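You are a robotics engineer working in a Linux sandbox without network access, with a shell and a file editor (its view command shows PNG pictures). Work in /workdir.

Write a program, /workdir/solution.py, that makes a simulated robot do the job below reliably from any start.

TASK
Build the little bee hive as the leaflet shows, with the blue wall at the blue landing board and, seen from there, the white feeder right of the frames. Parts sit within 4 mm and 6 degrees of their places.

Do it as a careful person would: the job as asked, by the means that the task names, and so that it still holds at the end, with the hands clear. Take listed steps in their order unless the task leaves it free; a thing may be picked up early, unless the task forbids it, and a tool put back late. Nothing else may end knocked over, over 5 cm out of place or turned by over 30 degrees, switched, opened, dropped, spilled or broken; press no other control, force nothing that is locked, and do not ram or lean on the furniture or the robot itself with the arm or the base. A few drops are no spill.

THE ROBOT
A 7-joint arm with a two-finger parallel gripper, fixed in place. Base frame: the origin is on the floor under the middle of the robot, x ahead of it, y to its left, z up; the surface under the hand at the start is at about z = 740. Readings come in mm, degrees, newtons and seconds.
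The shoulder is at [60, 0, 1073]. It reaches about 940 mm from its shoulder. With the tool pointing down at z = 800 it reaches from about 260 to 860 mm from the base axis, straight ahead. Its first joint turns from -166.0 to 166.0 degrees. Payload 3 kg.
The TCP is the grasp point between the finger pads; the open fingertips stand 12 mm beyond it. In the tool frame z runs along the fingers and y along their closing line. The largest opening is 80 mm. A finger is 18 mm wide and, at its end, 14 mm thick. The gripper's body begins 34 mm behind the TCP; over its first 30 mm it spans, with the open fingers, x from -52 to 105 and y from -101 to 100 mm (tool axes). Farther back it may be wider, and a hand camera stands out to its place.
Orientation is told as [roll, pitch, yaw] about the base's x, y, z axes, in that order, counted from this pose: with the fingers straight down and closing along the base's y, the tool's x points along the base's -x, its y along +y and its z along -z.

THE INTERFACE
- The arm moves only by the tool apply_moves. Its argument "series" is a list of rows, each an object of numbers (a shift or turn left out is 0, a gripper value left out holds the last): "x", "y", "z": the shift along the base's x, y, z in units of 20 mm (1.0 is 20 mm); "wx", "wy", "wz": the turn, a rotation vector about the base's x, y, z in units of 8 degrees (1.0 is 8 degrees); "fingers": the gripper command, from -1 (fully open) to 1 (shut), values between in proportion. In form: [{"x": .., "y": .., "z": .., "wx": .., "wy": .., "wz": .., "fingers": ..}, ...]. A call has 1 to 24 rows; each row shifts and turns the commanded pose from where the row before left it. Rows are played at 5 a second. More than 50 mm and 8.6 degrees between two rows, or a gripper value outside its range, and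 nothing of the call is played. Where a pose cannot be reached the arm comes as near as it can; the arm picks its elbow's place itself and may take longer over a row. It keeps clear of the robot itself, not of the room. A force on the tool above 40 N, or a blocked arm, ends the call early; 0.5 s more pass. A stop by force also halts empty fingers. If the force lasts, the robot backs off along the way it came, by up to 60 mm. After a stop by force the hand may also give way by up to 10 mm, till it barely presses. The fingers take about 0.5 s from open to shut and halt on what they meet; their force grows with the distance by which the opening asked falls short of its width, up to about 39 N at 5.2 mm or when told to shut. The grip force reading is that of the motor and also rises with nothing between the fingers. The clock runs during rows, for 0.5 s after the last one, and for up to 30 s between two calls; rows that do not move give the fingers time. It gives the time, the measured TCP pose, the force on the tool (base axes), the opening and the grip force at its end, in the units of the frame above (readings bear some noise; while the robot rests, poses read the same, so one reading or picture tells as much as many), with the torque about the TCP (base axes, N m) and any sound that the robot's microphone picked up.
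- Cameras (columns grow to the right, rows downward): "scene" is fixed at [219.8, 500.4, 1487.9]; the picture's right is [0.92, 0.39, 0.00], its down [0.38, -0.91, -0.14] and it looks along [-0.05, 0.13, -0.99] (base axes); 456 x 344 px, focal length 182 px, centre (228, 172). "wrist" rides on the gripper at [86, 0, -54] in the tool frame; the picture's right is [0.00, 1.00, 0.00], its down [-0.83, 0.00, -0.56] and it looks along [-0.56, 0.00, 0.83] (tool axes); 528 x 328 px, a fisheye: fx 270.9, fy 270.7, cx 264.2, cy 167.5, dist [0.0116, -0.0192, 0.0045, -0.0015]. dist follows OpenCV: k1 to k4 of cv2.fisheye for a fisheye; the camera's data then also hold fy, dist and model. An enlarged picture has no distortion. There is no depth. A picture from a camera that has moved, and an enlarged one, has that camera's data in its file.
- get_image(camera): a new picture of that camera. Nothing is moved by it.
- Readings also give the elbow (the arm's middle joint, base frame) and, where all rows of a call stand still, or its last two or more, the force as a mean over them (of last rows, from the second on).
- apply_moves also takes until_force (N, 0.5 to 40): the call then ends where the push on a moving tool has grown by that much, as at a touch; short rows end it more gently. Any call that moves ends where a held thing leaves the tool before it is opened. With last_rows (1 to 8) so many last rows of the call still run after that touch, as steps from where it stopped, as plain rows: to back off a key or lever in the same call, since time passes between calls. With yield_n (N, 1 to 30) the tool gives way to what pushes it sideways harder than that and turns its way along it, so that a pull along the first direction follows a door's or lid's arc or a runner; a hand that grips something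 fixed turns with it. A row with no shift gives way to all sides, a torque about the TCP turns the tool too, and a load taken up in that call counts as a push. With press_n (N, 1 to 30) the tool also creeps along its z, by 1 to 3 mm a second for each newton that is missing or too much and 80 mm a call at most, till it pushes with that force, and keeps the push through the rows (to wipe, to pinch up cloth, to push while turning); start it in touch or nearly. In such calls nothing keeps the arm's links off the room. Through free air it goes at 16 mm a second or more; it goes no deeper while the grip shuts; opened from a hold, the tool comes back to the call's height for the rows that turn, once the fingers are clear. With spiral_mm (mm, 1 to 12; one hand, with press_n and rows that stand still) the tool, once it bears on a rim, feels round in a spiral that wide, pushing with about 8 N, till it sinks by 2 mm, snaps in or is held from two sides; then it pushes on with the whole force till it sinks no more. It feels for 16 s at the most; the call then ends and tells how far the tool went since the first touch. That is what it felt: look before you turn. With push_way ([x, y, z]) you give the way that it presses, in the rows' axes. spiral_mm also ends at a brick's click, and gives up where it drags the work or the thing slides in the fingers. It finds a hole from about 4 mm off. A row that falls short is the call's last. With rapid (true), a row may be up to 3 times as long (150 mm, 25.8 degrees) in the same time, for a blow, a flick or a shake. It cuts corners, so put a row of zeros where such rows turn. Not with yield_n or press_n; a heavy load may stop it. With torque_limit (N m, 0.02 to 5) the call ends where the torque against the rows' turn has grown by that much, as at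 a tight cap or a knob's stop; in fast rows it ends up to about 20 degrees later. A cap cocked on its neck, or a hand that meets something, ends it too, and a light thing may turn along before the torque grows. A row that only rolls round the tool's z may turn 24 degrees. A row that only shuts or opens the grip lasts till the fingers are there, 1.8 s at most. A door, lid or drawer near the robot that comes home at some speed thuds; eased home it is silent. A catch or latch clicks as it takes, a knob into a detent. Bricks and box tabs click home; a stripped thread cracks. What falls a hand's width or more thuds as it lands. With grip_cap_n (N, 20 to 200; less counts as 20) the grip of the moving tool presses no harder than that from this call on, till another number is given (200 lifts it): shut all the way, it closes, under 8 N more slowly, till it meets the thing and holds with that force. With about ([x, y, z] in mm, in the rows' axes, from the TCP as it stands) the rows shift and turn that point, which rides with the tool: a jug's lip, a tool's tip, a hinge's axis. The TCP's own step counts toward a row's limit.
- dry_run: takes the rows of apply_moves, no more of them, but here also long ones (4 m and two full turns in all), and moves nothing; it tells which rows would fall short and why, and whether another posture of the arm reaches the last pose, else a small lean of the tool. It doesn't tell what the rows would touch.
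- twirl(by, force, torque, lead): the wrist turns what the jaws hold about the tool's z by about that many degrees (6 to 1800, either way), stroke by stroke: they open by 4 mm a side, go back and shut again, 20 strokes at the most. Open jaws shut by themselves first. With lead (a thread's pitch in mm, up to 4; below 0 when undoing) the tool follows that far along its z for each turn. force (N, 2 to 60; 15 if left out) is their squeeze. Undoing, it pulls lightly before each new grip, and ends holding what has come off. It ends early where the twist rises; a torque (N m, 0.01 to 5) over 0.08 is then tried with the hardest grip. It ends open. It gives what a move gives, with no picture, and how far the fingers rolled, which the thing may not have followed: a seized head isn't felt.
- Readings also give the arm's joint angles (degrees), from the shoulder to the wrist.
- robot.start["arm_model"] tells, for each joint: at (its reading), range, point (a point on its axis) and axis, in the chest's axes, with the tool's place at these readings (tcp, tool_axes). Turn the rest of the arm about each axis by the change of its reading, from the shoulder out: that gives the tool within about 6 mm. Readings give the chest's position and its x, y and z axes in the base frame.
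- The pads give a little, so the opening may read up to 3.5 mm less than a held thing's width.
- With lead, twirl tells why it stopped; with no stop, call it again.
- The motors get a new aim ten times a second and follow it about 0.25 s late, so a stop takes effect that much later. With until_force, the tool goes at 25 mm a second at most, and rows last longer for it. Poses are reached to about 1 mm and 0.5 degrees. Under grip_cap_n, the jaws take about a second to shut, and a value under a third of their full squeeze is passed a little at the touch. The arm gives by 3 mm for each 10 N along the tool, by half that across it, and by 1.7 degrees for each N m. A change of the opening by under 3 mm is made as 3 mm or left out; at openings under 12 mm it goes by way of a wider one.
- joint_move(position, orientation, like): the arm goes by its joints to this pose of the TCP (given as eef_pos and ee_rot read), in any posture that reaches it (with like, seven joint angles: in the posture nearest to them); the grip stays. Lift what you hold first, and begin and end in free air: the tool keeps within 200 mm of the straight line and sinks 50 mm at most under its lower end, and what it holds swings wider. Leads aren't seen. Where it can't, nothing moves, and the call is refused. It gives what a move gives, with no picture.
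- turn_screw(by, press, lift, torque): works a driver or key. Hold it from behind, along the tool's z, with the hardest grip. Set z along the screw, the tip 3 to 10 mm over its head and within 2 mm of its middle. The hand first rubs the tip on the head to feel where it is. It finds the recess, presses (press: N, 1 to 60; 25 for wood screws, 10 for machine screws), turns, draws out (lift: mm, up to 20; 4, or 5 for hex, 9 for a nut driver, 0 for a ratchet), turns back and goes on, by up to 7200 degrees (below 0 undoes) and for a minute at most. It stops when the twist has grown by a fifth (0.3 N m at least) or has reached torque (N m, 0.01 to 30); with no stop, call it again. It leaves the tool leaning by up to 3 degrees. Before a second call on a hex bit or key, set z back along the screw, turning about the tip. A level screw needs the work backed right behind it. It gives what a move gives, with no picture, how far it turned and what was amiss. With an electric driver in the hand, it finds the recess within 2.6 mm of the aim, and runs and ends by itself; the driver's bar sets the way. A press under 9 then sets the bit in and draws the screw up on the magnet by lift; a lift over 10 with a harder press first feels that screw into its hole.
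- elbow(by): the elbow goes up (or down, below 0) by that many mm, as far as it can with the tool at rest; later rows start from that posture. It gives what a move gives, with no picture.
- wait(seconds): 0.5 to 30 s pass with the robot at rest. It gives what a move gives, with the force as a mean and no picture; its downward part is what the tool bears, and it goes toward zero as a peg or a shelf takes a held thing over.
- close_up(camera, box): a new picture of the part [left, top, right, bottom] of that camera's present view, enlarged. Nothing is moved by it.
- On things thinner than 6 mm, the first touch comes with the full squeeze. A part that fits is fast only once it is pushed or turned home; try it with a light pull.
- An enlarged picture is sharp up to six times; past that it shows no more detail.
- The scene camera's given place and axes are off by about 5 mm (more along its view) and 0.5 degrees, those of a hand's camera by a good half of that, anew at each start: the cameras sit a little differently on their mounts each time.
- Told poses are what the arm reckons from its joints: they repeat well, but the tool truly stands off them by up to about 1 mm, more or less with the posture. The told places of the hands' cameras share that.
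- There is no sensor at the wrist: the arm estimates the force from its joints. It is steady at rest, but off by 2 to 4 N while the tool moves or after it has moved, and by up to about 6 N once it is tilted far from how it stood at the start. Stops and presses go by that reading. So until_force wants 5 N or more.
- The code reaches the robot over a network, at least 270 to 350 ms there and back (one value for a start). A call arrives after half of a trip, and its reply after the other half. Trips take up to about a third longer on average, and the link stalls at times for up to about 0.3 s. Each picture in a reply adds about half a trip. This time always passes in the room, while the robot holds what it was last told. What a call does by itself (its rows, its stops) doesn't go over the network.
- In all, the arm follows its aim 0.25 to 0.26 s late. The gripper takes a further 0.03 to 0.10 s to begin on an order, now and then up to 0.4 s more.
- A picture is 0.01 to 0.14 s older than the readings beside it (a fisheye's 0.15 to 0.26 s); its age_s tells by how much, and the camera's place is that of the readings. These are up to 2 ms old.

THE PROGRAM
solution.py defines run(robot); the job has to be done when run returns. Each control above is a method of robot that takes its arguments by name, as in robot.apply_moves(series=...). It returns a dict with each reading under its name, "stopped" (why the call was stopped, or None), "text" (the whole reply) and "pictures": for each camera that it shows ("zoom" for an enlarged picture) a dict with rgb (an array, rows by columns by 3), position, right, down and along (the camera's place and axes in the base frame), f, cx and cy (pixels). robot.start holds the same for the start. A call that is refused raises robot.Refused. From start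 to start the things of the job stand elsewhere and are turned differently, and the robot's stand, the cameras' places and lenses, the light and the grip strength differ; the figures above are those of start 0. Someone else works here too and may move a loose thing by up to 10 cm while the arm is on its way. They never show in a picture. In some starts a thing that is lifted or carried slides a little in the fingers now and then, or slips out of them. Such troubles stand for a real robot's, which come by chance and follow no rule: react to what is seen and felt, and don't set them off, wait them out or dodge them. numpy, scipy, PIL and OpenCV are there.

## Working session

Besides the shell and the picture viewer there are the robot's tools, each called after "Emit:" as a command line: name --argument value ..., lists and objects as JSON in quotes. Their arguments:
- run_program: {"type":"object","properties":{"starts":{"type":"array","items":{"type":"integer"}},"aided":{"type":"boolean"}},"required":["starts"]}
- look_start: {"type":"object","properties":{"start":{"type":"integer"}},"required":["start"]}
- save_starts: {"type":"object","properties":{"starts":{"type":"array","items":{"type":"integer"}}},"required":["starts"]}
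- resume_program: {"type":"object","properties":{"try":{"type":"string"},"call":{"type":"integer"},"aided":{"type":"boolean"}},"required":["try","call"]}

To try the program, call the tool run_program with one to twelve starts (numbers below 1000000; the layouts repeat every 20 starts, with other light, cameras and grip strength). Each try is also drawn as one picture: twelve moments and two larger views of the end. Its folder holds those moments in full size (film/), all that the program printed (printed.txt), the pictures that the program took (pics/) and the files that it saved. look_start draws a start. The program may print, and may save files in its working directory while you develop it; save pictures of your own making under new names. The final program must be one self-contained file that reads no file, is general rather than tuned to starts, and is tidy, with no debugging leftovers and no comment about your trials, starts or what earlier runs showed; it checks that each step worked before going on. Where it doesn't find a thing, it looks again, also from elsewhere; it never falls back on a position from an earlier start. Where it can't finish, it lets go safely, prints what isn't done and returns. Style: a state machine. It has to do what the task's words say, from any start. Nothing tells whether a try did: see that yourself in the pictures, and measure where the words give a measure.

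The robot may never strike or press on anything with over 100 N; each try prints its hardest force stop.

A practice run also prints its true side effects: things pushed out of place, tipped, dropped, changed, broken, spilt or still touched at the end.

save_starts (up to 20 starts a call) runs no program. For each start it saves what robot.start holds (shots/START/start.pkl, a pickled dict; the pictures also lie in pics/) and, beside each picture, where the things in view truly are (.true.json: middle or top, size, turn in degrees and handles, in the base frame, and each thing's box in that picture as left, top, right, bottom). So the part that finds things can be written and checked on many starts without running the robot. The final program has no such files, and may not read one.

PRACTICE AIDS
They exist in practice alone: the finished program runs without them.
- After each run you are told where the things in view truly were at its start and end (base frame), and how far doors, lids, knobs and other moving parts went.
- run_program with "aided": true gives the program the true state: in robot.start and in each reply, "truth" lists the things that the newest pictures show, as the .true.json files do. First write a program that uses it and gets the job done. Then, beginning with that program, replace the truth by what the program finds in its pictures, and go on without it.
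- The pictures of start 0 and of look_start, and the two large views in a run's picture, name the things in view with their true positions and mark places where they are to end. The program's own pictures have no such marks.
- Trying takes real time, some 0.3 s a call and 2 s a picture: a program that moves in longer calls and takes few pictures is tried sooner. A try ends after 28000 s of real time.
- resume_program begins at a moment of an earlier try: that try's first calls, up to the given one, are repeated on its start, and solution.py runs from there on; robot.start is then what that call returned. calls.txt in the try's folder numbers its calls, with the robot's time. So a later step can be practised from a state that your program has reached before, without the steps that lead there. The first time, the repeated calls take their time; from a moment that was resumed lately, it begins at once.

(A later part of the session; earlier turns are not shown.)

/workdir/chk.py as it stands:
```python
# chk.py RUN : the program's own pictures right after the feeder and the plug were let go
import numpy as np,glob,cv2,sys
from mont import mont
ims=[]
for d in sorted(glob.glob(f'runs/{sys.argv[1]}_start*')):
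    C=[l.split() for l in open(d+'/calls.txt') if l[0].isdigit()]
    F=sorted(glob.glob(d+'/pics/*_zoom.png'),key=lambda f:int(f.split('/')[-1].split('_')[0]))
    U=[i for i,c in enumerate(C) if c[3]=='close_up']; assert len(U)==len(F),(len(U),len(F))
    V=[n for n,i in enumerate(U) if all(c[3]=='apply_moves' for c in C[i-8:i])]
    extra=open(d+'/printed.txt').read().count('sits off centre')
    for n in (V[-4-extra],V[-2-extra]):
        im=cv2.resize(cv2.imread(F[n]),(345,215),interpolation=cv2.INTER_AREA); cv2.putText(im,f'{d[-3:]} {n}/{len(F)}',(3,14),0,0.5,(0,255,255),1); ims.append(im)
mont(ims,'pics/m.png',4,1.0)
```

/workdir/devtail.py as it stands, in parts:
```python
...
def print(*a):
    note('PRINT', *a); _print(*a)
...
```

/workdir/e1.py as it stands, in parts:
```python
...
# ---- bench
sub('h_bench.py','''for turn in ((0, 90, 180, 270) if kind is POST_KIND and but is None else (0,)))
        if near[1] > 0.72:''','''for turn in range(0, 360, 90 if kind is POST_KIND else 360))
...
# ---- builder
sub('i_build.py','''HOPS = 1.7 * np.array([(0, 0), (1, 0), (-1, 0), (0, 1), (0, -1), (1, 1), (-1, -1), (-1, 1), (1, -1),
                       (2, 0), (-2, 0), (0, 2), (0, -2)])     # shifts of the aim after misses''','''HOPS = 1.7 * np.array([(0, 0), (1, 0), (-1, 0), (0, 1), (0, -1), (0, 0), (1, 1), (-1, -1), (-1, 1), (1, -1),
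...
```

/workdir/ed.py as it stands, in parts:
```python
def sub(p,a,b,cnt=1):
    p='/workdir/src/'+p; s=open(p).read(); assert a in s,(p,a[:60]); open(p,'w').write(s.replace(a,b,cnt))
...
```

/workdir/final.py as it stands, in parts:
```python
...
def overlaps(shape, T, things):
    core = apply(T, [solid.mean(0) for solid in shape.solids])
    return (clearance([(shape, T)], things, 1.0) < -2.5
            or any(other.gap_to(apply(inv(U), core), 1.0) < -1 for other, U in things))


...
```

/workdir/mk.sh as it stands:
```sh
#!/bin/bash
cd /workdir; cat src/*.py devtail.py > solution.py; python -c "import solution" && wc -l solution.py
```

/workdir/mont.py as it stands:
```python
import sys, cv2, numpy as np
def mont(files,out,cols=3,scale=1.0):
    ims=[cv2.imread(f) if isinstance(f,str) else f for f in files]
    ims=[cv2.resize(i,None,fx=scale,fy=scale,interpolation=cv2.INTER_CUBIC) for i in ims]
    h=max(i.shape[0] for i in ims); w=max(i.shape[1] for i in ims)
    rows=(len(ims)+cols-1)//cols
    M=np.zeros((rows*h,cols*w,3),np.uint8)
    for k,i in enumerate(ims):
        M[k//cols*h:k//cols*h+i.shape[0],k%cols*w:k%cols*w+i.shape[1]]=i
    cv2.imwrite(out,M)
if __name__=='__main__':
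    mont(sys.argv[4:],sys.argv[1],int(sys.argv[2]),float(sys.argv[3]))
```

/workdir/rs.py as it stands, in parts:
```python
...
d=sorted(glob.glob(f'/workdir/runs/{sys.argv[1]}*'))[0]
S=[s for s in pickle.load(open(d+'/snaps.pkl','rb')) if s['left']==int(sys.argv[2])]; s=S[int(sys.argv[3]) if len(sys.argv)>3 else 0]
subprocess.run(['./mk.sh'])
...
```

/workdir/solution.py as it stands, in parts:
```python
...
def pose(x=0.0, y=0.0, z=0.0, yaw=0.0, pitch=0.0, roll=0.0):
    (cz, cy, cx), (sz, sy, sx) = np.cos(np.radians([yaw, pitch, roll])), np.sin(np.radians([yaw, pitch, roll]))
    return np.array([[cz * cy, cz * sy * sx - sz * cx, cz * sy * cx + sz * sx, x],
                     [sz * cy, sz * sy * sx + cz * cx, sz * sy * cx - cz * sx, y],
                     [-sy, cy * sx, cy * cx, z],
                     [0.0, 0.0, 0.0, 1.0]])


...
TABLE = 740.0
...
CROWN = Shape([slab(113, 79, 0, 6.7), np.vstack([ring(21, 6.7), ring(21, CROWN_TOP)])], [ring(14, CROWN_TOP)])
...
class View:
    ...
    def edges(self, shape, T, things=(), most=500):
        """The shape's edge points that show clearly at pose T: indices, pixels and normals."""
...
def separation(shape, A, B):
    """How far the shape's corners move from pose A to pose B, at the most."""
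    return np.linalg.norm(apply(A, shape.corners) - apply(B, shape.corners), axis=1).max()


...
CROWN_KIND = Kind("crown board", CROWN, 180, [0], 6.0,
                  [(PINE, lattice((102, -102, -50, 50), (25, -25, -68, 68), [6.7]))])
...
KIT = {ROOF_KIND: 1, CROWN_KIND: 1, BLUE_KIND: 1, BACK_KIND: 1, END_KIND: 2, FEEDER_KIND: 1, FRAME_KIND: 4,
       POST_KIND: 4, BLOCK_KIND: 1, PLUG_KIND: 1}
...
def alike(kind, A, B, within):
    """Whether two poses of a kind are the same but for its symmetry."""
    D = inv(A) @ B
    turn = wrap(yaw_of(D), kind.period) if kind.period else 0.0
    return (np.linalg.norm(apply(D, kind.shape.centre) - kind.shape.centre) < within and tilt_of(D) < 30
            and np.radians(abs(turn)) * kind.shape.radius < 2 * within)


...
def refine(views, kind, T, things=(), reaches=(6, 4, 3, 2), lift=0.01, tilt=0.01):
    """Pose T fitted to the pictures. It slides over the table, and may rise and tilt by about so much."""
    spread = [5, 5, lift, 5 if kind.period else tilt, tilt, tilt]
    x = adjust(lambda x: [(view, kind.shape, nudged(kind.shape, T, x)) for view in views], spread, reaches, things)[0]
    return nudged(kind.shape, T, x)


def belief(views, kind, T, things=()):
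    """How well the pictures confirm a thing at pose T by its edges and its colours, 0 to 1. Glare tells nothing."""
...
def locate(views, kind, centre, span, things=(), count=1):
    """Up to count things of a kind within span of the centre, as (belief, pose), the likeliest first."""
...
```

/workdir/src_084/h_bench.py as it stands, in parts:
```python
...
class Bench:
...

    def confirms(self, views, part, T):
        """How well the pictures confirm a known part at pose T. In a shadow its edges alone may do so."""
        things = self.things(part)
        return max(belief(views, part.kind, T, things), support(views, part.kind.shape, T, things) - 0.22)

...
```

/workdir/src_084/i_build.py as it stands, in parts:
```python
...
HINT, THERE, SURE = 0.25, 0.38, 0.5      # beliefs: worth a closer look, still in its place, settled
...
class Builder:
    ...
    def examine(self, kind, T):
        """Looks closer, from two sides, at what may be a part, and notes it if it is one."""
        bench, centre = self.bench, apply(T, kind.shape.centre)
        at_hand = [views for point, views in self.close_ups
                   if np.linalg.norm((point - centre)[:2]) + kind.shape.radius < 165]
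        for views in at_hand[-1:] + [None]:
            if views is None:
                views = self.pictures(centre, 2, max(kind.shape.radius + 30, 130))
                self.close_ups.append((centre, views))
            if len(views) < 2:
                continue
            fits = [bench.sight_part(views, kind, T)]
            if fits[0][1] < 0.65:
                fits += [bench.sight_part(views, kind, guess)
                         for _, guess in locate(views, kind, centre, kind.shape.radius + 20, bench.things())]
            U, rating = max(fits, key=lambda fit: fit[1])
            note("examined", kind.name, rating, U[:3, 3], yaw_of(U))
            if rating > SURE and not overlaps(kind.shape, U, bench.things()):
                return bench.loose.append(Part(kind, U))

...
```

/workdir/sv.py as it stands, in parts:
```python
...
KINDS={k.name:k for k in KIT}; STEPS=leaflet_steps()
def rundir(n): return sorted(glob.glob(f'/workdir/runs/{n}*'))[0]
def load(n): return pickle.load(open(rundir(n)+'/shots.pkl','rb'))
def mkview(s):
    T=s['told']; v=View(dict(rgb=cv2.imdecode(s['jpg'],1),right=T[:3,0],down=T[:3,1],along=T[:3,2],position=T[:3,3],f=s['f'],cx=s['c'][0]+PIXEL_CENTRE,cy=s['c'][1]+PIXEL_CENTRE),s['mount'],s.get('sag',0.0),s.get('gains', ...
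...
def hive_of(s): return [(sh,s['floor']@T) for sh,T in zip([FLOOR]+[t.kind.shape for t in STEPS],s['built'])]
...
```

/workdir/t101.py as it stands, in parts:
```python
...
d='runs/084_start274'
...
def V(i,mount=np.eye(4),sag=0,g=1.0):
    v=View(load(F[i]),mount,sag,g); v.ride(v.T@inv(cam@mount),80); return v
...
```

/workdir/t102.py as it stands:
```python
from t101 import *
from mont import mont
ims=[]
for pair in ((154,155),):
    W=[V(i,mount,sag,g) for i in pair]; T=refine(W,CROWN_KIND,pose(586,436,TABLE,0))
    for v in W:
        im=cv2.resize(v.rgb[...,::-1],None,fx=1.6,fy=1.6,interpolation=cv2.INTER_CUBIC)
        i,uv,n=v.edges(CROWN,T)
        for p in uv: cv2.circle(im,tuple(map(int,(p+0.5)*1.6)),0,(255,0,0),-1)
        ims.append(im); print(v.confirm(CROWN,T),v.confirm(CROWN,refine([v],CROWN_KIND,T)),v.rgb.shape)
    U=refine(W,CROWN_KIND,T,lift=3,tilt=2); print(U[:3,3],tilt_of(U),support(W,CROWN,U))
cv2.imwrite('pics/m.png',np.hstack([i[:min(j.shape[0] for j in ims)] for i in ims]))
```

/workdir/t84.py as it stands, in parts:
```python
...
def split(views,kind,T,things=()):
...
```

View /workdir/pics/m.png

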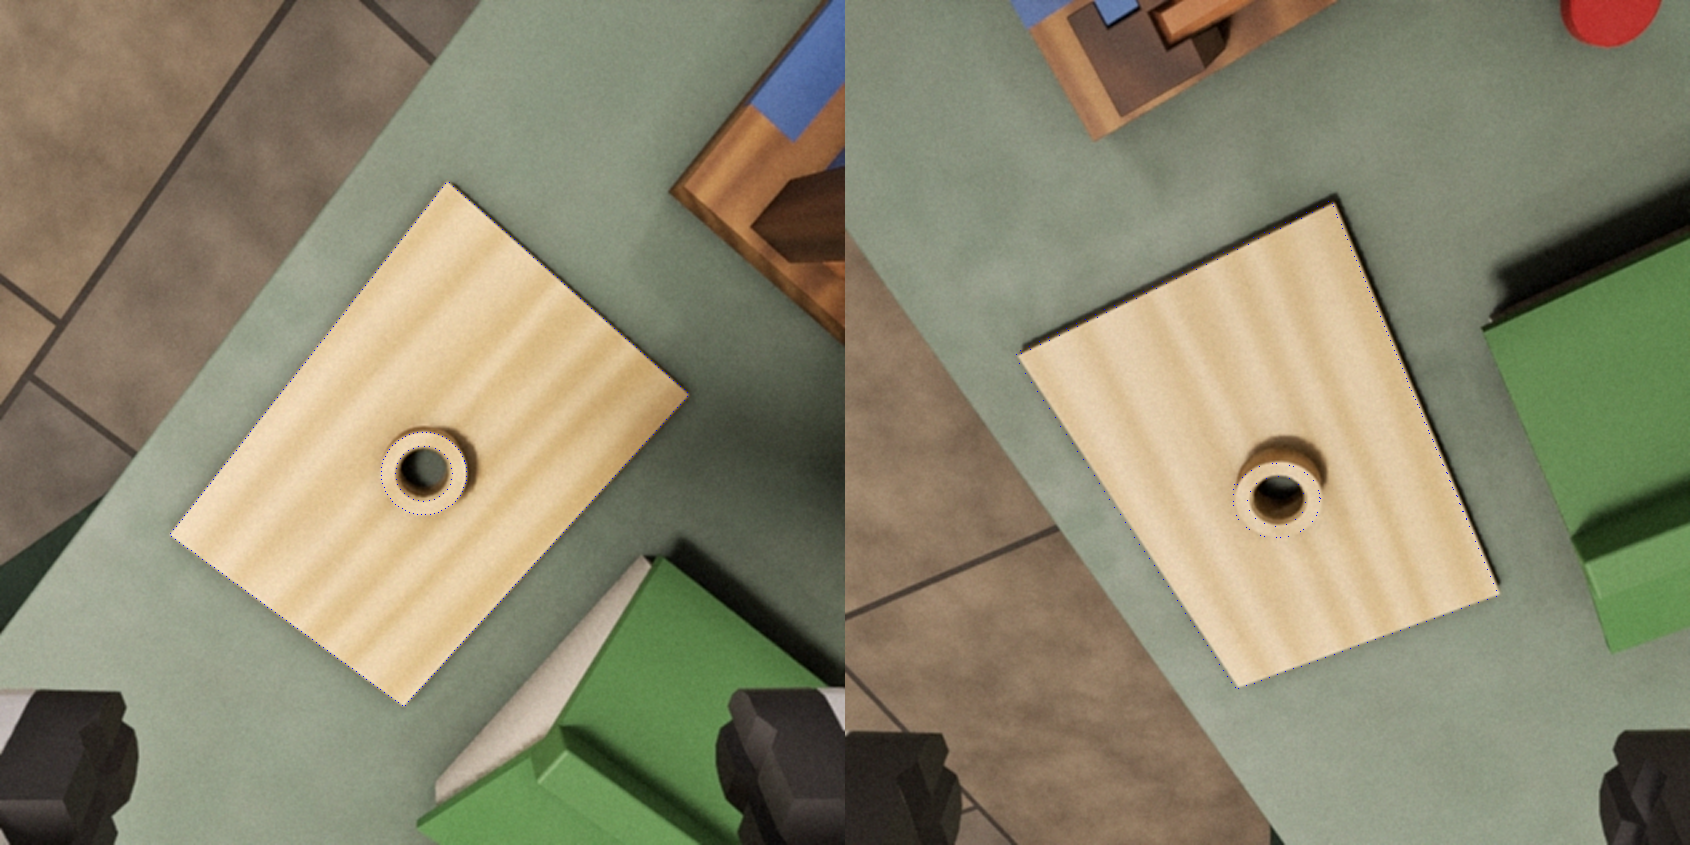

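```bash
cd /workdir && cat sv.py | head -40; ls runs/*/shots.pkl | wc -l; python - <<'EOF'
import glob,re,collections,numpy as np
R=collections.defaultdict(list)
for f in sorted(glob.glob('runs/*/notes.txt')):
    if int(f.split('/')[1][:3])<20: continue
    for l in open(f):
        m=re.match(r'\d+ examined (.*?) ([\d.]+) \[',l)
        if m: R[m[1]].append(float(m[2]))
for k,v in R.items(): print(k,len(v),np.histogram(v,[0,.2,.3,.4,.45,.5,.55,.6,.65,.7,1.01])[0])
EOF
```

```text
from tools import *
KINDS={k.name:k for k in KIT}; STEPS=leaflet_steps()
def rundir(n): return sorted(glob.glob(f'/workdir/runs/{n}*'))[0]
def load(n): return pickle.load(open(rundir(n)+'/shots.pkl','rb'))
def mkview(s):
    T=s['told']; v=View(dict(rgb=cv2.imdecode(s['jpg'],1),right=T[:3,0],down=T[:3,1],along=T[:3,2],position=T[:3,3],f=s['f'],cx=s['c'][0]+PIXEL_CENTRE,cy=s['c'][1]+PIXEL_CENTRE),s['mount'],s.get('sag',0.0),s.get('gains',1.0)); v.ride(s['hand'],s['gap']); return v
def kind_of(s): return KINDS[s['kind']] if s.get('kind') else STEPS[len(STEPS)-s['left']].kind
def hive_of(s): return [(sh,s['floor']@T) for sh,T in zip([FLOOR]+[t.kind.shape for t in STEPS],s['built'])]
def show(s,i='',over=True,k=1):
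    v=mkview(s); items=[]
    if over and s['floor'] is not None:
        items=hive_of(s)
        if s['held'] is not None: items.append((kind_of(s).shape,v.hand@s['held']))
        elif s['part'] is not None: items.append((kind_of(s).shape,s['part']))
    im=draw(v,items,items,k); cv2.putText(im,f"{i} {s['name']} {kind_of(s).name}",(4,14),0,0.5,(0,255,255),1); return im
if __name__=='__main__':
    S=load(sys.argv[1]); idx=eval(sys.argv[2]); cols=int(sys.argv[3]); sc=float(sys.argv[4]); over=len(sys.argv)<6
    mont([show(S[i],i,over) for i in idx if i<len(S)],'pics/m.png',cols,sc)
52
roof 46 [ 0  0  0  0  0  0  0  0  0 46]
crown board 194 [125  15   5   2   1   0   0   0   0  46]
blue wall 47 [ 0  0  0  0  0  0  0  0  0 47]
notched wall 48 [ 1  0  0  0  0  0  0  0  0 47]
end wall 116 [12  7  3  0  0  2  1  2  6 83]
feeder 53 [ 3  1  1  2  0  0  0  1  3 42]
frame 261 [ 51  13   6   1   0   0   1   9  31 149]
post 190 [  2   0   0   0   0   0   0   0   4 184]
entrance block 47 [ 0  0  0  0  0  0  0  0  1 46]
plug 50 [ 0  0  3  0  0  0  0  2 11 34]
```

```bash
cd /workdir && ./mk.sh >/dev/null; cat > t103.py <<'EOF'
from sv import *
import re
def apart(views,kind,T,things):
    fits=[refine([v],kind,T,things,(3,2)) for v in views]
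    return min(belief([v],kind,U,things)*(separation(kind.shape,T,U)<3) for v,U in zip(views,fits))
for f in sorted(glob.glob('runs/*/notes.txt')):
    run=f.split('/')[1]
    if int(run[:3])<20: continue
    S=None; last=0
    for l in open(f):
        m=re.match(r'\s+shot (\d+)',l)
        if m: last=int(m[1])
        m=re.match(r'\d+ examined (.*?) ([\d.]+) (\[.*\]) (\S+)',l)
        if m and 0.2<float(m[2])<0.62:
            try:
                S=S or load(run); sn=pickle.load(open(rundir(run)+'/snaps.pkl','rb'))[0]
            except Exception: continue
            kind=KINDS[m[1]]; T=pose(*eval(m[3]),float(m[4]))
            true=any(n==kind.name and alike(kind,T,U,6) for n,U in sn['loose'])
            things=hive_of(S[last])+[(KINDS[n].shape,U) for n,U in S[last]['loose']]
            best=(0,0)
            for i in range(max(8,last-10),last+1):
                W=[mkview(S[i-1]),mkview(S[i])]
                if all(len(v.edges(kind.shape,T,things)[0])>30 for v in W):
                    b=belief(W,kind,T,things)
                    if abs(b-float(m[2]))<0.03: best=(round(b,2),round(apart(W,kind,T,things),2))
            if true or best[1]>0.35: print(run,kind.name,m[2],true,*best,flush=True)
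EOF
time python t103.py; cp final_084.py solution.py; cat >> t102.py <<'EOF'
for pair in ((10,11),(154,155),(175,176)):
    W=[V(i,mount,sag,g) for i in pair]; T=refine(W,CROWN_KIND,pose(586,436,TABLE,0))
    print([(round(belief([v],CROWN_KIND,U),2),round(separation(CROWN,T,U),1)) for v in W for U in [refine([v],CROWN_KIND,T,(),(3,2))]])
EOF
python t102.py | tail -3
```

```text
[(np.float64(0.86), np.float64(0.1)), (np.float64(0.75), np.float64(1.4))]
[(np.float64(0.86), np.float64(0.1)), (np.float64(0.74), np.float64(1.4))]
[(np.float64(0.87), np.float64(0.1)), (np.float64(0.75), np.float64(1.3))]
real	0m18.437s
user	0m17.567s
sys	0m1.358s
```

```bash
cd /workdir && ./mk.sh >/dev/null; sed -i 's/if true or best\[1\]>0.35: print/if True: print/; s/except Exception: continue/except Exception as e: print(run,repr(e)); continue/' t103.py; python t103.py | sort -k1,1 | awk '{print}' | cut -c1-80 | head -70; cp final_084.py solution.py
```

```text
020_start49 end wall 0.26 False 0.26 0.29
020_start60 FileNotFoundError(2, 'No such file or directory')
025_start62 FileNotFoundError(2, 'No such file or directory')
025_start64 FileNotFoundError(2, 'No such file or directory')
025_start64 FileNotFoundError(2, 'No such file or directory')
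025_start64 FileNotFoundError(2, 'No such file or directory')
025_start67 FileNotFoundError(2, 'No such file or directory')
025_start67 FileNotFoundError(2, 'No such file or directory')
025_start67 FileNotFoundError(2, 'No such file or directory')
025_start89 FileNotFoundError(2, 'No such file or directory')
025_start89 FileNotFoundError(2, 'No such file or directory')
025_start89 FileNotFoundError(2, 'No such file or directory')
025_start89 FileNotFoundError(2, 'No such file or directory')
031_start100 FileNotFoundError(2, 'No such file or directory')
031_start111 FileNotFoundError(2, 'No such file or directory')
031_start111 FileNotFoundError(2, 'No such file or directory')
031_start111 FileNotFoundError(2, 'No such file or directory')
031_start112 FileNotFoundError(2, 'No such file or directory')
031_start112 FileNotFoundError(2, 'No such file or directory')
031_start114 FileNotFoundError(2, 'No such file or directory')
031_start119 FileNotFoundError(2, 'No such file or directory')
046_start232 IndexError('list index out of range')
046_start232 IndexError('list index out of range')
046_start232 IndexError('list index out of range')
046_start232 IndexError('list index out of range')
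046_start232 IndexError('list index out of range')
046_start232 IndexError('list index out of range')
046_start232 IndexError('list index out of range')
046_start232 IndexError('list index out of range')
046_start232 IndexError('list index out of range')
046_start232 IndexError('list index out of range')
046_start232 IndexError('list index out of range')
050_start232 IndexError('list index out of range')
050_start232 IndexError('list index out of range')
050_start232 IndexError('list index out of range')
057_start244 IndexError('list index out of range')
057_start244 IndexError('list index out of range')
057_start244 IndexError('list index out of range')
057_start244 IndexError('list index out of range')
057_start244 IndexError('list index out of range')
057_start244 IndexError('list index out of range')
076_start255 frame 0.26 False 0.26 0.19
076_start270 frame 0.22 False 0.22 0.14
080_start270 crown board 0.22 False 0.22 0.09
080_start270 crown board 0.22 False 0.22 0.09
080_start270 crown board 0.22 False 0.22 0.17
080_start270 crown board 0.22 False 0.22 0.21
080_start270 crown board 0.22 False 0.22 0.21
080_start270 crown board 0.22 False 0.22 0.23
080_start270 crown board 0.23 False 0.23 0.08
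080_start270 crown board 0.23 False 0.23 0.12
080_start270 crown board 0.23 False 0.23 0.16
080_start270 crown board 0.23 False 0.23 0.22
080_start270 crown board 0.24 False 0.24 0.23
080_start270 crown board 0.26 False 0.26 0.24
080_start270 crown board 0.27 False 0.27 0.2
080_start270 crown board 0.32 False 0.32 0.25
080_start270 crown board 0.32 False 0.33 0.25
080_start270 crown board 0.33 False 0.33 0.24
080_start270 crown board 0.35 False 0.35 0.26
080_start270 crown board 0.35 False 0.35 0.26
```

```bash
cd /workdir && ./mk.sh >/dev/null; cat > t104.py <<'EOF'
from sv import *
from multiprocessing import Pool
def apart(views,kind,T,things):
    fits=[refine([v],kind,T,things,(3,2)) for v in views]
    return min(belief([v],kind,U,things)*(separation(kind.shape,T,U)<3) for v,U in zip(views,fits))
def one(run):
    try: S=load(run); sn=pickle.load(open(rundir(run)+'/snaps.pkl','rb'))[0]
    except Exception: return []
    if sn['left']!=17: return []
    idx=[i for i,s in enumerate(S) if s['name']=='survey']; out=[]; order=list(KIT)
    for a,b in list(zip(idx[::2],idx[1::2]))[:12]:
        W=[mkview(S[a]),mkview(S[b])]; T=W[0].T; ray=T[:3,:3]@[(W[0].width/2-W[0].c[0])/W[0].f,(W[0].height/2-W[0].c[1])/W[0].f,1]
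        centre=T[:3,3]+ray*(TABLE+50-T[2,3])/ray[2]
        for kind in KIT:
            things=hive_of(S[a])+[(KINDS[n].shape,U) for n,U in sn['loose'] if order.index(KINDS[n])<=order.index(kind)][:]
            for r,U in locate(W,kind,centre,140,things,2):
                if r<=0.5: out.append((run,kind.name,round(r,2),round(apart(W,kind,U,things),2)))
    return out
if __name__=='__main__':
    runs=[f.split('/')[1] for f in sorted(glob.glob('runs/*/shots.pkl'))]
    R=[r for o in Pool(2).imap(one,runs) for r in o]
    print(len(R),len({r[0] for r in R})); print(*sorted(R,key=lambda r:-r[3])[:12],sep='\n')
EOF
time python t104.py; cp final_084.py solution.py
```

```text
663 7
('076_start270', 'entrance block', np.float64(0.37), np.float64(0.35))
('020_start50', 'end wall', np.float64(0.32), np.float64(0.33))
('076_start237', 'crown board', np.float64(0.28), np.float64(0.33))
('076_start237', 'end wall', np.float64(0.32), np.float64(0.3))
('014_start21', 'blue wall', np.float64(0.25), np.float64(0.26))
('020_start49', 'end wall', np.float64(0.29), np.float64(0.26))
('076_start237', 'end wall', np.float64(0.26), np.float64(0.26))
('020_start49', 'end wall', np.float64(0.36), np.float64(0.25))
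('020_start49', 'end wall', np.float64(0.27), np.float64(0.25))
('020_start50', 'end wall', np.float64(0.26), np.float64(0.25))
('020_start50', 'end wall', np.float64(0.23), np.float64(0.25))
('020_start50', 'end wall', np.float64(0.26), np.float64(0.25))
real	4m36.339s
user	8m0.772s
sys	0m1.709s
```

```bash
cd /workdir && python - <<'EOF'
from ed import *
sub('h_bench.py','''    def confirms(self, views, part, T):''','''    def shown_singly(self, views, kind, T):
        """Whether each picture alone shows a part very near pose T, as those from two postures may not quite agree."""
        things = self.things()
        fits = [(view, refine([view], kind, T, things, (3, 2))) for view in views]
        return all(belief([view], kind, U, things) > 0.6 and separation(kind.shape, T, U) < 3 for view, U in fits)

    def confirms(self, views, part, T):''')
sub('i_build.py','''            if rating > SURE and not overlaps(kind.shape, U, bench.things()):''','''            if (rating > SURE or bench.shown_singly(views, kind, U)) and not overlaps(kind.shape, U, bench.things()):''')
EOF
python fin.py && cp final.py solution.py && python -c "import solution" && cp final.py final_085.py && rm -rf src_085 && cp -r src src_085 && awk 'length>120' solution.py | wc -l; diff final_084.py solution.py; grep -n "def separation" -A5 solution.py
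```

```text
2212 lines
0
1473a1474,1479
>     def shown_singly(self, views, kind, T):
>         """Whether each picture alone shows a part very near pose T, as those from two postures may not quite agree."""
>         things = self.things()
>         fits = [(view, refine([view], kind, T, things, (3, 2))) for view in views]
>         return all(belief([view], kind, U, things) > 0.6 and separation(kind.shape, T, U) < 3 for view, U in fits)
> 
1737c1743
<             if rating > SURE and not overlaps(kind.shape, U, bench.things()):
---
>             if (rating > SURE or bench.shown_singly(views, kind, U)) and not overlaps(kind.shape, U, bench.things()):
489:def separation(shape, A, B):
490-    """How far the shape's corners move from pose A to pose B, at the most."""
491-    return np.linalg.norm(apply(A, shape.corners) - apply(B, shape.corners), axis=1).max()
492-
493-
494-# ---------------------------------------------------------------- the arm's joints
```

Emit:
run_program --starts '[274,284,285,286,287,288,289,290,291,292,293,294]'

```text
start 274: the program ran to its end; ended at 1233 s after 675 calls; force stops 0; side effects: none; picture: runs/085_start274/film.png
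truly, at the start (base frame, mm): hive floor board middle [288.0, 535.0, 752.0], turned 2.0 degrees; corner post middle [210.0, 693.0, 807.0], turned 0.0 degrees; corner post middle [270.0, 693.0, 807.0], turned 90.0 degrees; corner post middle [330.0, 693.0, 807.0], turned 0.0 degrees; corner post middle [390.0, 693.0, 807.0], turned 90.0 degrees; end wall middle [20.0, 384.0, 798.0], turned 0.0 degrees; end wall middle [20.0, 430.0, 798.0], turned 0.0 degrees; notched wall middle [20.0, 476.0, 798.0], turned 0.0 degrees; entrance wall middle [20.0, 522.0, 798.0], turned 0.0 degrees; comb frame middle [-84.0, 653.0, 796.0], turned 0.0 degrees; comb frame middle [-37.0, 653.0, 796.0], turned 0.0 degrees; comb frame middle [10.0, 653.0, 796.0], turned 0.0 degrees; comb frame middle [57.0, 653.0, 796.0], turned 0.0 degrees; syrup feeder middle [104.0, 653.0, 798.0], turned 0.0 degrees; entrance block middle [140.0, 372.0, 752.0], turned -100.0 degrees; crown board middle [586.0, 436.0, 751.0], turned 0.0 degrees
truly, at the end (base frame, mm): hive roof middle [288.0, 552.0, 903.0], turned -178.0 degrees; leaflet middle [237.0, 872.0, 873.0], turned 2.0 degrees
frame: the arm was stopped: stopped in row 4: the held thing left the tool; the commanded pose is now the measured one
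The hive is built.

start 284: the program ran to its end; ended at 1271 s after 714 calls; force stops 0; side effects: none; picture: runs/085_start284/film.png
truly, at the start (base frame, mm): hive floor board middle [438.0, -400.0, 752.0], turned -90.0 degrees; corner post middle [593.0, -310.0, 807.0], turned -90.0 degrees; corner post middle [593.0, -370.0, 807.0], turned 0.0 degrees; corner post middle [593.0, -430.0, 807.0], turned -90.0 degrees; corner post middle [593.0, -490.0, 807.0], turned 0.0 degrees; end wall middle [284.0, -120.0, 798.0], turned -90.0 degrees; end wall middle [330.0, -120.0, 798.0], turned -90.0 degrees; notched wall middle [376.0, -120.0, 798.0], turned -90.0 degrees; entrance wall middle [422.0, -120.0, 798.0], turned -90.0 degrees; comb frame middle [553.0, -16.0, 796.0], turned -90.0 degrees; comb frame middle [553.0, -63.0, 796.0], turned -90.0 degrees; comb frame middle [553.0, -110.0, 796.0], turned -90.0 degrees; comb frame middle [553.0, -157.0, 796.0], turned -90.0 degrees; syrup feeder middle [553.0, -204.0, 798.0], turned -90.0 degrees; entrance block middle [308.0, -242.0, 752.0], turned 82.0 degrees; crown board middle [343.0, -697.0, 751.0], turned -100.0 degrees
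truly, at the end (base frame, mm): hive floor board middle [437.0, -398.0, 752.0], turned -90.0 degrees; corner post middle [518.0, -498.0, 807.0], turned -90.0 degrees; corner post middle [386.0, -297.0, 807.0], turned 90.0 degrees; corner post middle [386.0, -497.0, 807.0], turned 180.0 degrees; end wall middle [452.0, -498.0, 816.0], turned 0.0 degrees; entrance wall middle [386.0, -397.0, 816.0], turned -90.0 degrees; entrance block middle [381.0, -397.0, 776.0], turned -90.0 degrees; hive roof middle [451.0, -398.0, 903.0], turned -90.0 degrees; leaflet middle [807.0, -283.0, 873.0], turned -95.0 degrees
post: the pictures of the floor board do not agree
entrance block: it has moved
The hive is built.

start 285: the program ran to its end; ended at 1250 s after 675 calls; force stops 0; side effects: none; picture: runs/085_start285/film.png
truly, at the start (base frame, mm): hive floor board middle [354.0, 455.0, 752.0], turned -2.0 degrees; corner post middle [260.0, 643.0, 807.0], turned 0.0 degrees; corner post middle [320.0, 643.0, 807.0], turned 90.0 degrees; corner post middle [380.0, 643.0, 807.0], turned 0.0 degrees; corner post middle [440.0, 643.0, 807.0], turned 90.0 degrees; end wall middle [70.0, 334.0, 798.0], turned 0.0 degrees; end wall middle [70.0, 380.0, 798.0], turned 0.0 degrees; notched wall middle [70.0, 426.0, 798.0], turned 0.0 degrees; entrance wall middle [70.0, 472.0, 798.0], turned 0.0 degrees; comb frame middle [-34.0, 603.0, 796.0], turned 0.0 degrees; comb frame middle [13.0, 603.0, 796.0], turned 0.0 degrees; comb frame middle [60.0, 603.0, 796.0], turned 0.0 degrees; comb frame middle [107.0, 603.0, 796.0], turned 0.0 degrees; syrup feeder middle [214.0, 689.0, 784.0], turned -180.0 degrees; entrance block middle [282.0, 314.0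, 752.0], turned -3.0 degrees; crown board middle [670.0, 395.0, 751.0], turned -1.0 degrees
truly, at the end (base frame, mm): hive floor board middle [355.0, 456.0, 752.0], turned -2.0 degrees; hive roof middle [356.0, 472.0, 903.0], turned -2.0 degrees
notched wall: the arm was stopped: stopped in row 8: the held thing left the tool; the commanded pose is now the measured one
frame: the arm was stopped: stopped in row 4: the held thing left the tool; the commanded pose is now the measured one
The hive is built.

start 286: the program ran to its end; ended at 1379 s after 719 calls; force stops 0; side effects: none; picture: runs/085_start286/film.png
truly, at the start (base frame, mm): hive floor board middle [475.0, 446.0, 752.0], turned -49.0 degrees; corner post middle [532.0, 589.0, 807.0], turned -45.0 degrees; corner post middle [575.0, 547.0, 807.0], turned 45.0 degrees; corner post middle [617.0, 504.0, 807.0], turned -45.0 degrees; corner post middle [660.0, 462.0, 807.0], turned 45.0 degrees; end wall middle [180.0, 505.0, 798.0], turned -45.0 degrees; end wall middle [212.0, 537.0, 798.0], turned -45.0 degrees; notched wall middle [245.0, 570.0, 798.0], turned -45.0 degrees; entrance wall middle [277.0, 602.0, 798.0], turned -45.0 degrees; comb frame middle [296.0, 769.0, 796.0], turned -45.0 degrees; comb frame middle [330.0, 735.0, 796.0], turned -45.0 degrees; comb frame middle [363.0, 702.0, 796.0], turned -45.0 degrees; comb frame middle [396.0, 669.0, 796.0], turned -45.0 degrees; syrup feeder middle [429.0, 636.0, 798.0], turned -45.0 degrees; entrance block middle [277.0, 418.0, 752.0], turned 32.0 degrees; crown board middle [648.0, 102.0, 751.0], turned -46.0 degrees
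truly, at the end (base frame, mm): hive floor board middle [475.0, 446.0, 752.0], turned -49.0 degrees; corner post middle [471.0, 575.0, 807.0], turned 41.0 degrees; corner post middle [371.0, 489.0, 807.0], turned 131.0 degrees; end wall middle [422.0, 532.0, 816.0], turned 41.0 degrees; hive roof middle [487.0, 455.0, 903.0], turned 131.0 degrees; leaflet middle [747.0, 705.0, 873.0], turned -45.0 degrees
The hive is built.

start 287: the program ran to its end; ended at 1089 s after 618 calls; force stops 0; side effects: none; picture: runs/085_start287/film.png
truly, at the start (base frame, mm): hive floor board middle [558.0, 363.0, 752.0], turned -48.0 degrees; corner post middle [603.0, 518.0, 807.0], turned -45.0 degrees; corner post middle [646.0, 476.0, 807.0], turned 45.0 degrees; corner post middle [688.0, 433.0, 807.0], turned -45.0 degrees; corner post middle [730.0, 391.0, 807.0], turned 45.0 degrees; end wall middle [250.0, 434.0, 798.0], turned -45.0 degrees; end wall middle [283.0, 467.0, 798.0], turned -45.0 degrees; notched wall middle [315.0, 499.0, 798.0], turned -45.0 degrees; entrance wall middle [348.0, 532.0, 798.0], turned -45.0 degrees; comb frame middle [367.0, 698.0, 796.0], turned -45.0 degrees; comb frame middle [400.0, 665.0, 796.0], turned -45.0 degrees; comb frame middle [433.0, 631.0, 796.0], turned -45.0 degrees; comb frame middle [467.0, 598.0, 796.0], turned -45.0 degrees; syrup feeder middle [500.0, 565.0, 798.0], turned -45.0 degrees; entrance block middle [407.0, 261.0, 752.0], turned -106.0 degrees; crown board middle [771.0, 27.0, 751.0], turned 110.0 degrees
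truly, at the end (base frame, mm): hive floor board middle [558.0, 364.0, 752.0], turned -48.0 degrees; corner post middle [552.0, 492.0, 807.0], turned 42.0 degrees; corner post middle [587.0, 255.0, 807.0], turned -138.0 degrees; corner post middle [453.0, 404.0, 807.0], turned 132.0 degrees; end wall middle [503.0, 449.0, 816.0], turned -138.0 degrees; entrance wall middle [519.0, 330.0, 816.0], turned 132.0 degrees; entrance block middle [516.0, 326.0, 776.0], turned -48.0 degrees; hive roof middle [570.0, 375.0, 903.0], turned 132.0 degrees; leaflet middle [818.0, 634.0, 873.0], turned -45.0 degrees
The hive is built.

start 288: the program ran to its end; ended at 1093 s after 638 calls; force stops 0; side effects: none; picture: runs/085_start288/film.png
truly, at the start (base frame, mm): hive floor board middle [418.0, -354.0, 752.0], turned -93.0 degrees; corner post middle [593.0, -260.0, 807.0], turned -90.0 degrees; corner post middle [593.0, -320.0, 807.0], turned 0.0 degrees; corner post middle [593.0, -380.0, 807.0], turned -90.0 degrees; corner post middle [593.0, -440.0, 807.0], turned 0.0 degrees; end wall middle [284.0, -70.0, 798.0], turned -90.0 degrees; end wall middle [330.0, -70.0, 798.0], turned -90.0 degrees; notched wall middle [376.0, -70.0, 798.0], turned -90.0 degrees; entrance wall middle [422.0, -70.0, 798.0], turned -90.0 degrees; comb frame middle [553.0, 34.0, 796.0], turned -90.0 degrees; comb frame middle [553.0, -13.0, 796.0], turned -90.0 degrees; comb frame middle [553.0, -60.0, 796.0], turned -90.0 degrees; comb frame middle [553.0, -107.0, 796.0], turned -90.0 degrees; syrup feeder middle [553.0, -154.0, 798.0], turned -90.0 degrees; entrance block middle [294.0, -184.0, 752.0], turned -49.0 degrees; crown board middle [362.0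, -641.0, 751.0], turned 91.0 degrees
truly, at the end (base frame, mm): hive floor board middle [418.0, -353.0, 752.0], turned -93.0 degrees; corner post middle [494.0, -457.0, 807.0], turned -93.0 degrees; corner post middle [362.0, -450.0, 807.0], turned 177.0 degrees; end wall middle [428.0, -454.0, 816.0], turned -3.0 degrees; entrance block middle [362.0, -350.0, 776.0], turned -94.0 degrees; hive roof middle [433.0, -356.0, 903.0], turned -93.0 degrees; leaflet middle [772.0, -242.0, 873.0], turned -85.0 degrees
The hive is built.

start 289: the program ran to its end; ended at 1417 s after 759 calls; force stops 0; side effects: none; picture: runs/085_start289/film.png
truly, at the start (base frame, mm): hive floor board middle [439.0, -352.0, 752.0], turned 95.0 degrees; corner post middle [593.0, -260.0, 807.0], turned -90.0 degrees; corner post middle [593.0, -320.0, 807.0], turned 0.0 degrees; corner post middle [593.0, -380.0, 807.0], turned -90.0 degrees; corner post middle [593.0, -440.0, 807.0], turned 0.0 degrees; end wall middle [284.0, -70.0, 798.0], turned -90.0 degrees; end wall middle [330.0, -70.0, 798.0], turned -90.0 degrees; notched wall middle [376.0, -70.0, 798.0], turned -90.0 degrees; entrance wall middle [422.0, -70.0, 798.0], turned -90.0 degrees; comb frame middle [553.0, 34.0, 796.0], turned -90.0 degrees; comb frame middle [553.0, -13.0, 796.0], turned -90.0 degrees; comb frame middle [553.0, -60.0, 796.0], turned -90.0 degrees; comb frame middle [553.0, -107.0, 796.0], turned -90.0 degrees; syrup feeder middle [553.0, -154.0, 798.0], turned -90.0 degrees; entrance block middle [276.0, -279.0, 752.0], turned 169.0 degrees; crown board middle [320.0, -623.0, 751.0], turned -80.0 degrees
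truly, at the end (base frame, mm): hive floor board middle [439.0, -353.0, 752.0], turned 96.0 degrees; corner post middle [369.0, -461.0, 807.0], turned -174.0 degrees; notched wall middle [358.0, -362.0, 816.0], turned 96.0 degrees; hive roof middle [424.0, -355.0, 903.0], turned 96.0 degrees; leaflet middle [807.0, -257.0, 873.0], turned -93.0 degrees
entrance block: the arm was stopped: stopped in row 4: the held thing left the tool; the commanded pose is now the measured one
roof: it sits off centre
The hive is built.

start 290: the program ran to its end; ended at 1268 s after 678 calls; force stops 0; side effects: none; picture: runs/085_start290/film.png
truly, at the start (base frame, mm): hive floor board middle [338.0, 458.0, 752.0], turned -4.0 degrees; corner post middle [260.0, 643.0, 807.0], turned 0.0 degrees; corner post middle [320.0, 643.0, 807.0], turned 90.0 degrees; corner post middle [380.0, 643.0, 807.0], turned 0.0 degrees; corner post middle [440.0, 643.0, 807.0], turned 90.0 degrees; end wall middle [70.0, 334.0, 798.0], turned 0.0 degrees; end wall middle [70.0, 380.0, 798.0], turned 0.0 degrees; notched wall middle [70.0, 426.0, 798.0], turned 0.0 degrees; entrance wall middle [70.0, 472.0, 798.0], turned 0.0 degrees; comb frame middle [-34.0, 603.0, 796.0], turned 0.0 degrees; comb frame middle [13.0, 603.0, 796.0], turned 0.0 degrees; comb frame middle [60.0, 603.0, 796.0], turned 0.0 degrees; comb frame middle [107.0, 603.0, 796.0], turned 0.0 degrees; syrup feeder middle [154.0, 603.0, 798.0], turned 0.0 degrees; entrance block middle [518.0, 384.0, 752.0], turned 145.0 degrees; crown board middle [726.0, 371.0, 751.0], turned -176.0 degrees
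truly, at the end (base frame, mm): hive roof middle [338.0, 473.0, 903.0], turned 176.0 degrees; leaflet middle [268.0, 796.0, 873.0], turned 1.0 degrees
crown board: the arm was stopped: stopped in row 4: the held thing left the tool; the commanded pose is now the measured one
The hive is built.

start 291: the program ran to its end; ended at 1162 s after 674 calls; force stops 0; side effects: none; picture: runs/085_start291/film.png
truly, at the start (base frame, mm): hive floor board middle [628.0, 204.0, 752.0], turned -45.0 degrees; corner post middle [674.0, 377.0, 807.0], turned -45.0 degrees; corner post middle [716.0, 334.0, 807.0], turned 45.0 degrees; corner post middle [759.0, 292.0, 807.0], turned -45.0 degrees; corner post middle [801.0, 250.0, 807.0], turned 45.0 degrees; end wall middle [321.0, 293.0, 798.0], turned -45.0 degrees; end wall middle [354.0, 325.0, 798.0], turned -45.0 degrees; notched wall middle [386.0, 358.0, 798.0], turned -45.0 degrees; entrance wall middle [419.0, 390.0, 798.0], turned -45.0 degrees; comb frame middle [438.0, 556.0, 796.0], turned -45.0 degrees; comb frame middle [471.0, 523.0, 796.0], turned -45.0 degrees; comb frame middle [504.0, 490.0, 796.0], turned -45.0 degrees; comb frame middle [537.0, 457.0, 796.0], turned -45.0 degrees; syrup feeder middle [571.0, 424.0, 798.0], turned -45.0 degrees; entrance block middle [400.0, 199.0, 752.0], turned 162.0 degrees; crown board middle [754.0, -47.0, 751.0], turned -39.0 degrees
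truly, at the end (base frame, mm): hive floor board middle [627.0, 205.0, 752.0], turned -45.0 degrees; corner post middle [613.0, 333.0, 807.0], turned 45.0 degrees; corner post middle [520.0, 240.0, 807.0], turned 135.0 degrees; end wall middle [567.0, 286.0, 816.0], turned -135.0 degrees; hive roof middle [639.0, 214.0, 903.0], turned 135.0 degrees; leaflet middle [900.0, 465.0, 873.0], turned -46.0 degrees
entrance block: it has moved
The hive is built.

start 292: the program ran to its end; ended at 1123 s after 643 calls; force stops 0; side effects: none; picture: runs/085_start292/film.png
truly, at the start (base frame, mm): hive floor board middle [327.0, 606.0, 752.0], turned 0.0 degrees; corner post middle [210.0, 743.0, 807.0], turned 0.0 degrees; corner post middle [270.0, 743.0, 807.0], turned 90.0 degrees; corner post middle [330.0, 743.0, 807.0], turned 0.0 degrees; corner post middle [390.0, 743.0, 807.0], turned 90.0 degrees; end wall middle [20.0, 434.0, 798.0], turned 0.0 degrees; end wall middle [20.0, 480.0, 798.0], turned 0.0 degrees; notched wall middle [20.0, 526.0, 798.0], turned 0.0 degrees; entrance wall middle [20.0, 572.0, 798.0], turned 0.0 degrees; comb frame middle [-84.0, 703.0, 796.0], turned 0.0 degrees; comb frame middle [-37.0, 703.0, 796.0], turned 0.0 degrees; comb frame middle [10.0, 703.0, 796.0], turned 0.0 degrees; comb frame middle [57.0, 703.0, 796.0], turned 0.0 degrees; syrup feeder middle [104.0, 703.0, 798.0], turned 0.0 degrees; entrance block middle [331.0, 450.0, 752.0], turned 2.0 degrees; crown board middle [598.0, 470.0, 751.0], turned 4.0 degrees
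truly, at the end (base frame, mm): hive floor board middle [326.0, 607.0, 752.0], turned 0.0 degrees; hive roof middle [326.0, 622.0, 903.0], turned 180.0 degrees; leaflet middle [419.0, 955.0, 873.0], turned 1.0 degrees
The hive is built.

start 293: the program ran to its end; ended at 1269 s after 704 calls; force stops 0; side effects: none; picture: runs/085_start293/film.png
truly, at the start (base frame, mm): hive floor board middle [453.0, -438.0, 752.0], turned -89.0 degrees; corner post middle [593.0, -360.0, 807.0], turned -90.0 degrees; corner post middle [593.0, -420.0, 807.0], turned 0.0 degrees; corner post middle [593.0, -480.0, 807.0], turned -90.0 degrees; corner post middle [593.0, -540.0, 807.0], turned 0.0 degrees; end wall middle [284.0, -170.0, 798.0], turned -90.0 degrees; end wall middle [330.0, -170.0, 798.0], turned -90.0 degrees; notched wall middle [376.0, -170.0, 798.0], turned -90.0 degrees; entrance wall middle [422.0, -170.0, 798.0], turned -90.0 degrees; comb frame middle [553.0, -66.0, 796.0], turned -90.0 degrees; comb frame middle [553.0, -113.0, 796.0], turned -90.0 degrees; comb frame middle [553.0, -160.0, 796.0], turned -90.0 degrees; comb frame middle [553.0, -207.0, 796.0], turned -90.0 degrees; syrup feeder middle [553.0, -254.0, 798.0], turned -90.0 degrees; entrance block middle [297.0, -272.0, 752.0], turned 17.0 degrees; crown board middle [332.0, -755.0, 751.0], turned -90.0 degrees
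truly, at the end (base frame, mm): hive floor board middle [453.0, -438.0, 752.0], turned -89.0 degrees; corner post middle [403.0, -538.0, 807.0], turned -179.0 degrees; entrance block middle [396.0, -438.0, 776.0], turned -89.0 degrees; hive roof middle [466.0, -437.0, 903.0], turned 91.0 degrees; leaflet middle [815.0, -383.0, 873.0], turned -91.0 degrees
roof: it sits off centre
The hive is built.

start 294: the program ran to its end; ended at 1176 s after 684 calls; force stops 0; side effects: none; picture: runs/085_start294/film.png
truly, at the start (base frame, mm): hive floor board middle [288.0, 535.0, 752.0], turned 2.0 degrees; corner post middle [210.0, 693.0, 807.0], turned 0.0 degrees; corner post middle [270.0, 693.0, 807.0], turned 90.0 degrees; corner post middle [330.0, 693.0, 807.0], turned 0.0 degrees; corner post middle [390.0, 693.0, 807.0], turned 90.0 degrees; end wall middle [20.0, 384.0, 798.0], turned 0.0 degrees; end wall middle [20.0, 430.0, 798.0], turned 0.0 degrees; notched wall middle [20.0, 476.0, 798.0], turned 0.0 degrees; entrance wall middle [20.0, 522.0, 798.0], turned 0.0 degrees; comb frame middle [-84.0, 653.0, 796.0], turned 0.0 degrees; comb frame middle [-37.0, 653.0, 796.0], turned 0.0 degrees; comb frame middle [10.0, 653.0, 796.0], turned 0.0 degrees; comb frame middle [57.0, 653.0, 796.0], turned 0.0 degrees; syrup feeder middle [104.0, 653.0, 798.0], turned 0.0 degrees; entrance block middle [140.0, 372.0, 752.0], turned -100.0 degrees; crown board middle [586.0, 436.0, 751.0], turned 0.0 degrees
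truly, at the end (base frame, mm): hive floor board middle [288.0, 535.0, 752.0], turned 2.0 degrees; hive roof middle [287.0, 551.0, 903.0], turned -178.0 degrees; leaflet middle [288.0, 863.0, 873.0], turned 4.0 degrees
entrance block: it has moved
crown board: it has moved
The hive is built.
```

```bash
cd /workdir && python - <<'EOF'
import numpy as np
D={274:((288,535,2),(288,552,-178)),284:((437,-398,-90),(451,-398,-90)),285:((355,456,-2),(356,472,-2)),286:((475,446,-49),(487,455,131)),287:((558,364,-48),(570,375,132)),288:((418,-353,-93),(433,-356,-93)),289:((439,-353,96),(424,-355,96)),290:((338,458,-4),(338,473,176)),291:((627,205,-45),(639,214,135)),292:((326,607,0),(326,622,180)),293:((453,-438,-89),(466,-437,91)),294:((288,535,2),(287,551,-178))}
for k,((x,y,a),(u,v,b)) in D.items():
    r=np.radians(a); print(k,round(float(np.hypot(u-x+15*np.sin(r),v-y-15*np.cos(r))),1),round((b-a+90)%180-90,1),end=' | ')
EOF
python chk.py 085; cmp solution.py final_085.py
```

```text
274 2.1 0 | 284 1.0 0 | 285 1.1 0 | 286 1.1 0 | 287 1.3 0 | 288 2.2 0 | 289 0.4 0 | 290 1.0 0 | 291 2.1 0 | 292 0.0 0 | 293 2.1 0 | 294 1.1 0 | 
```

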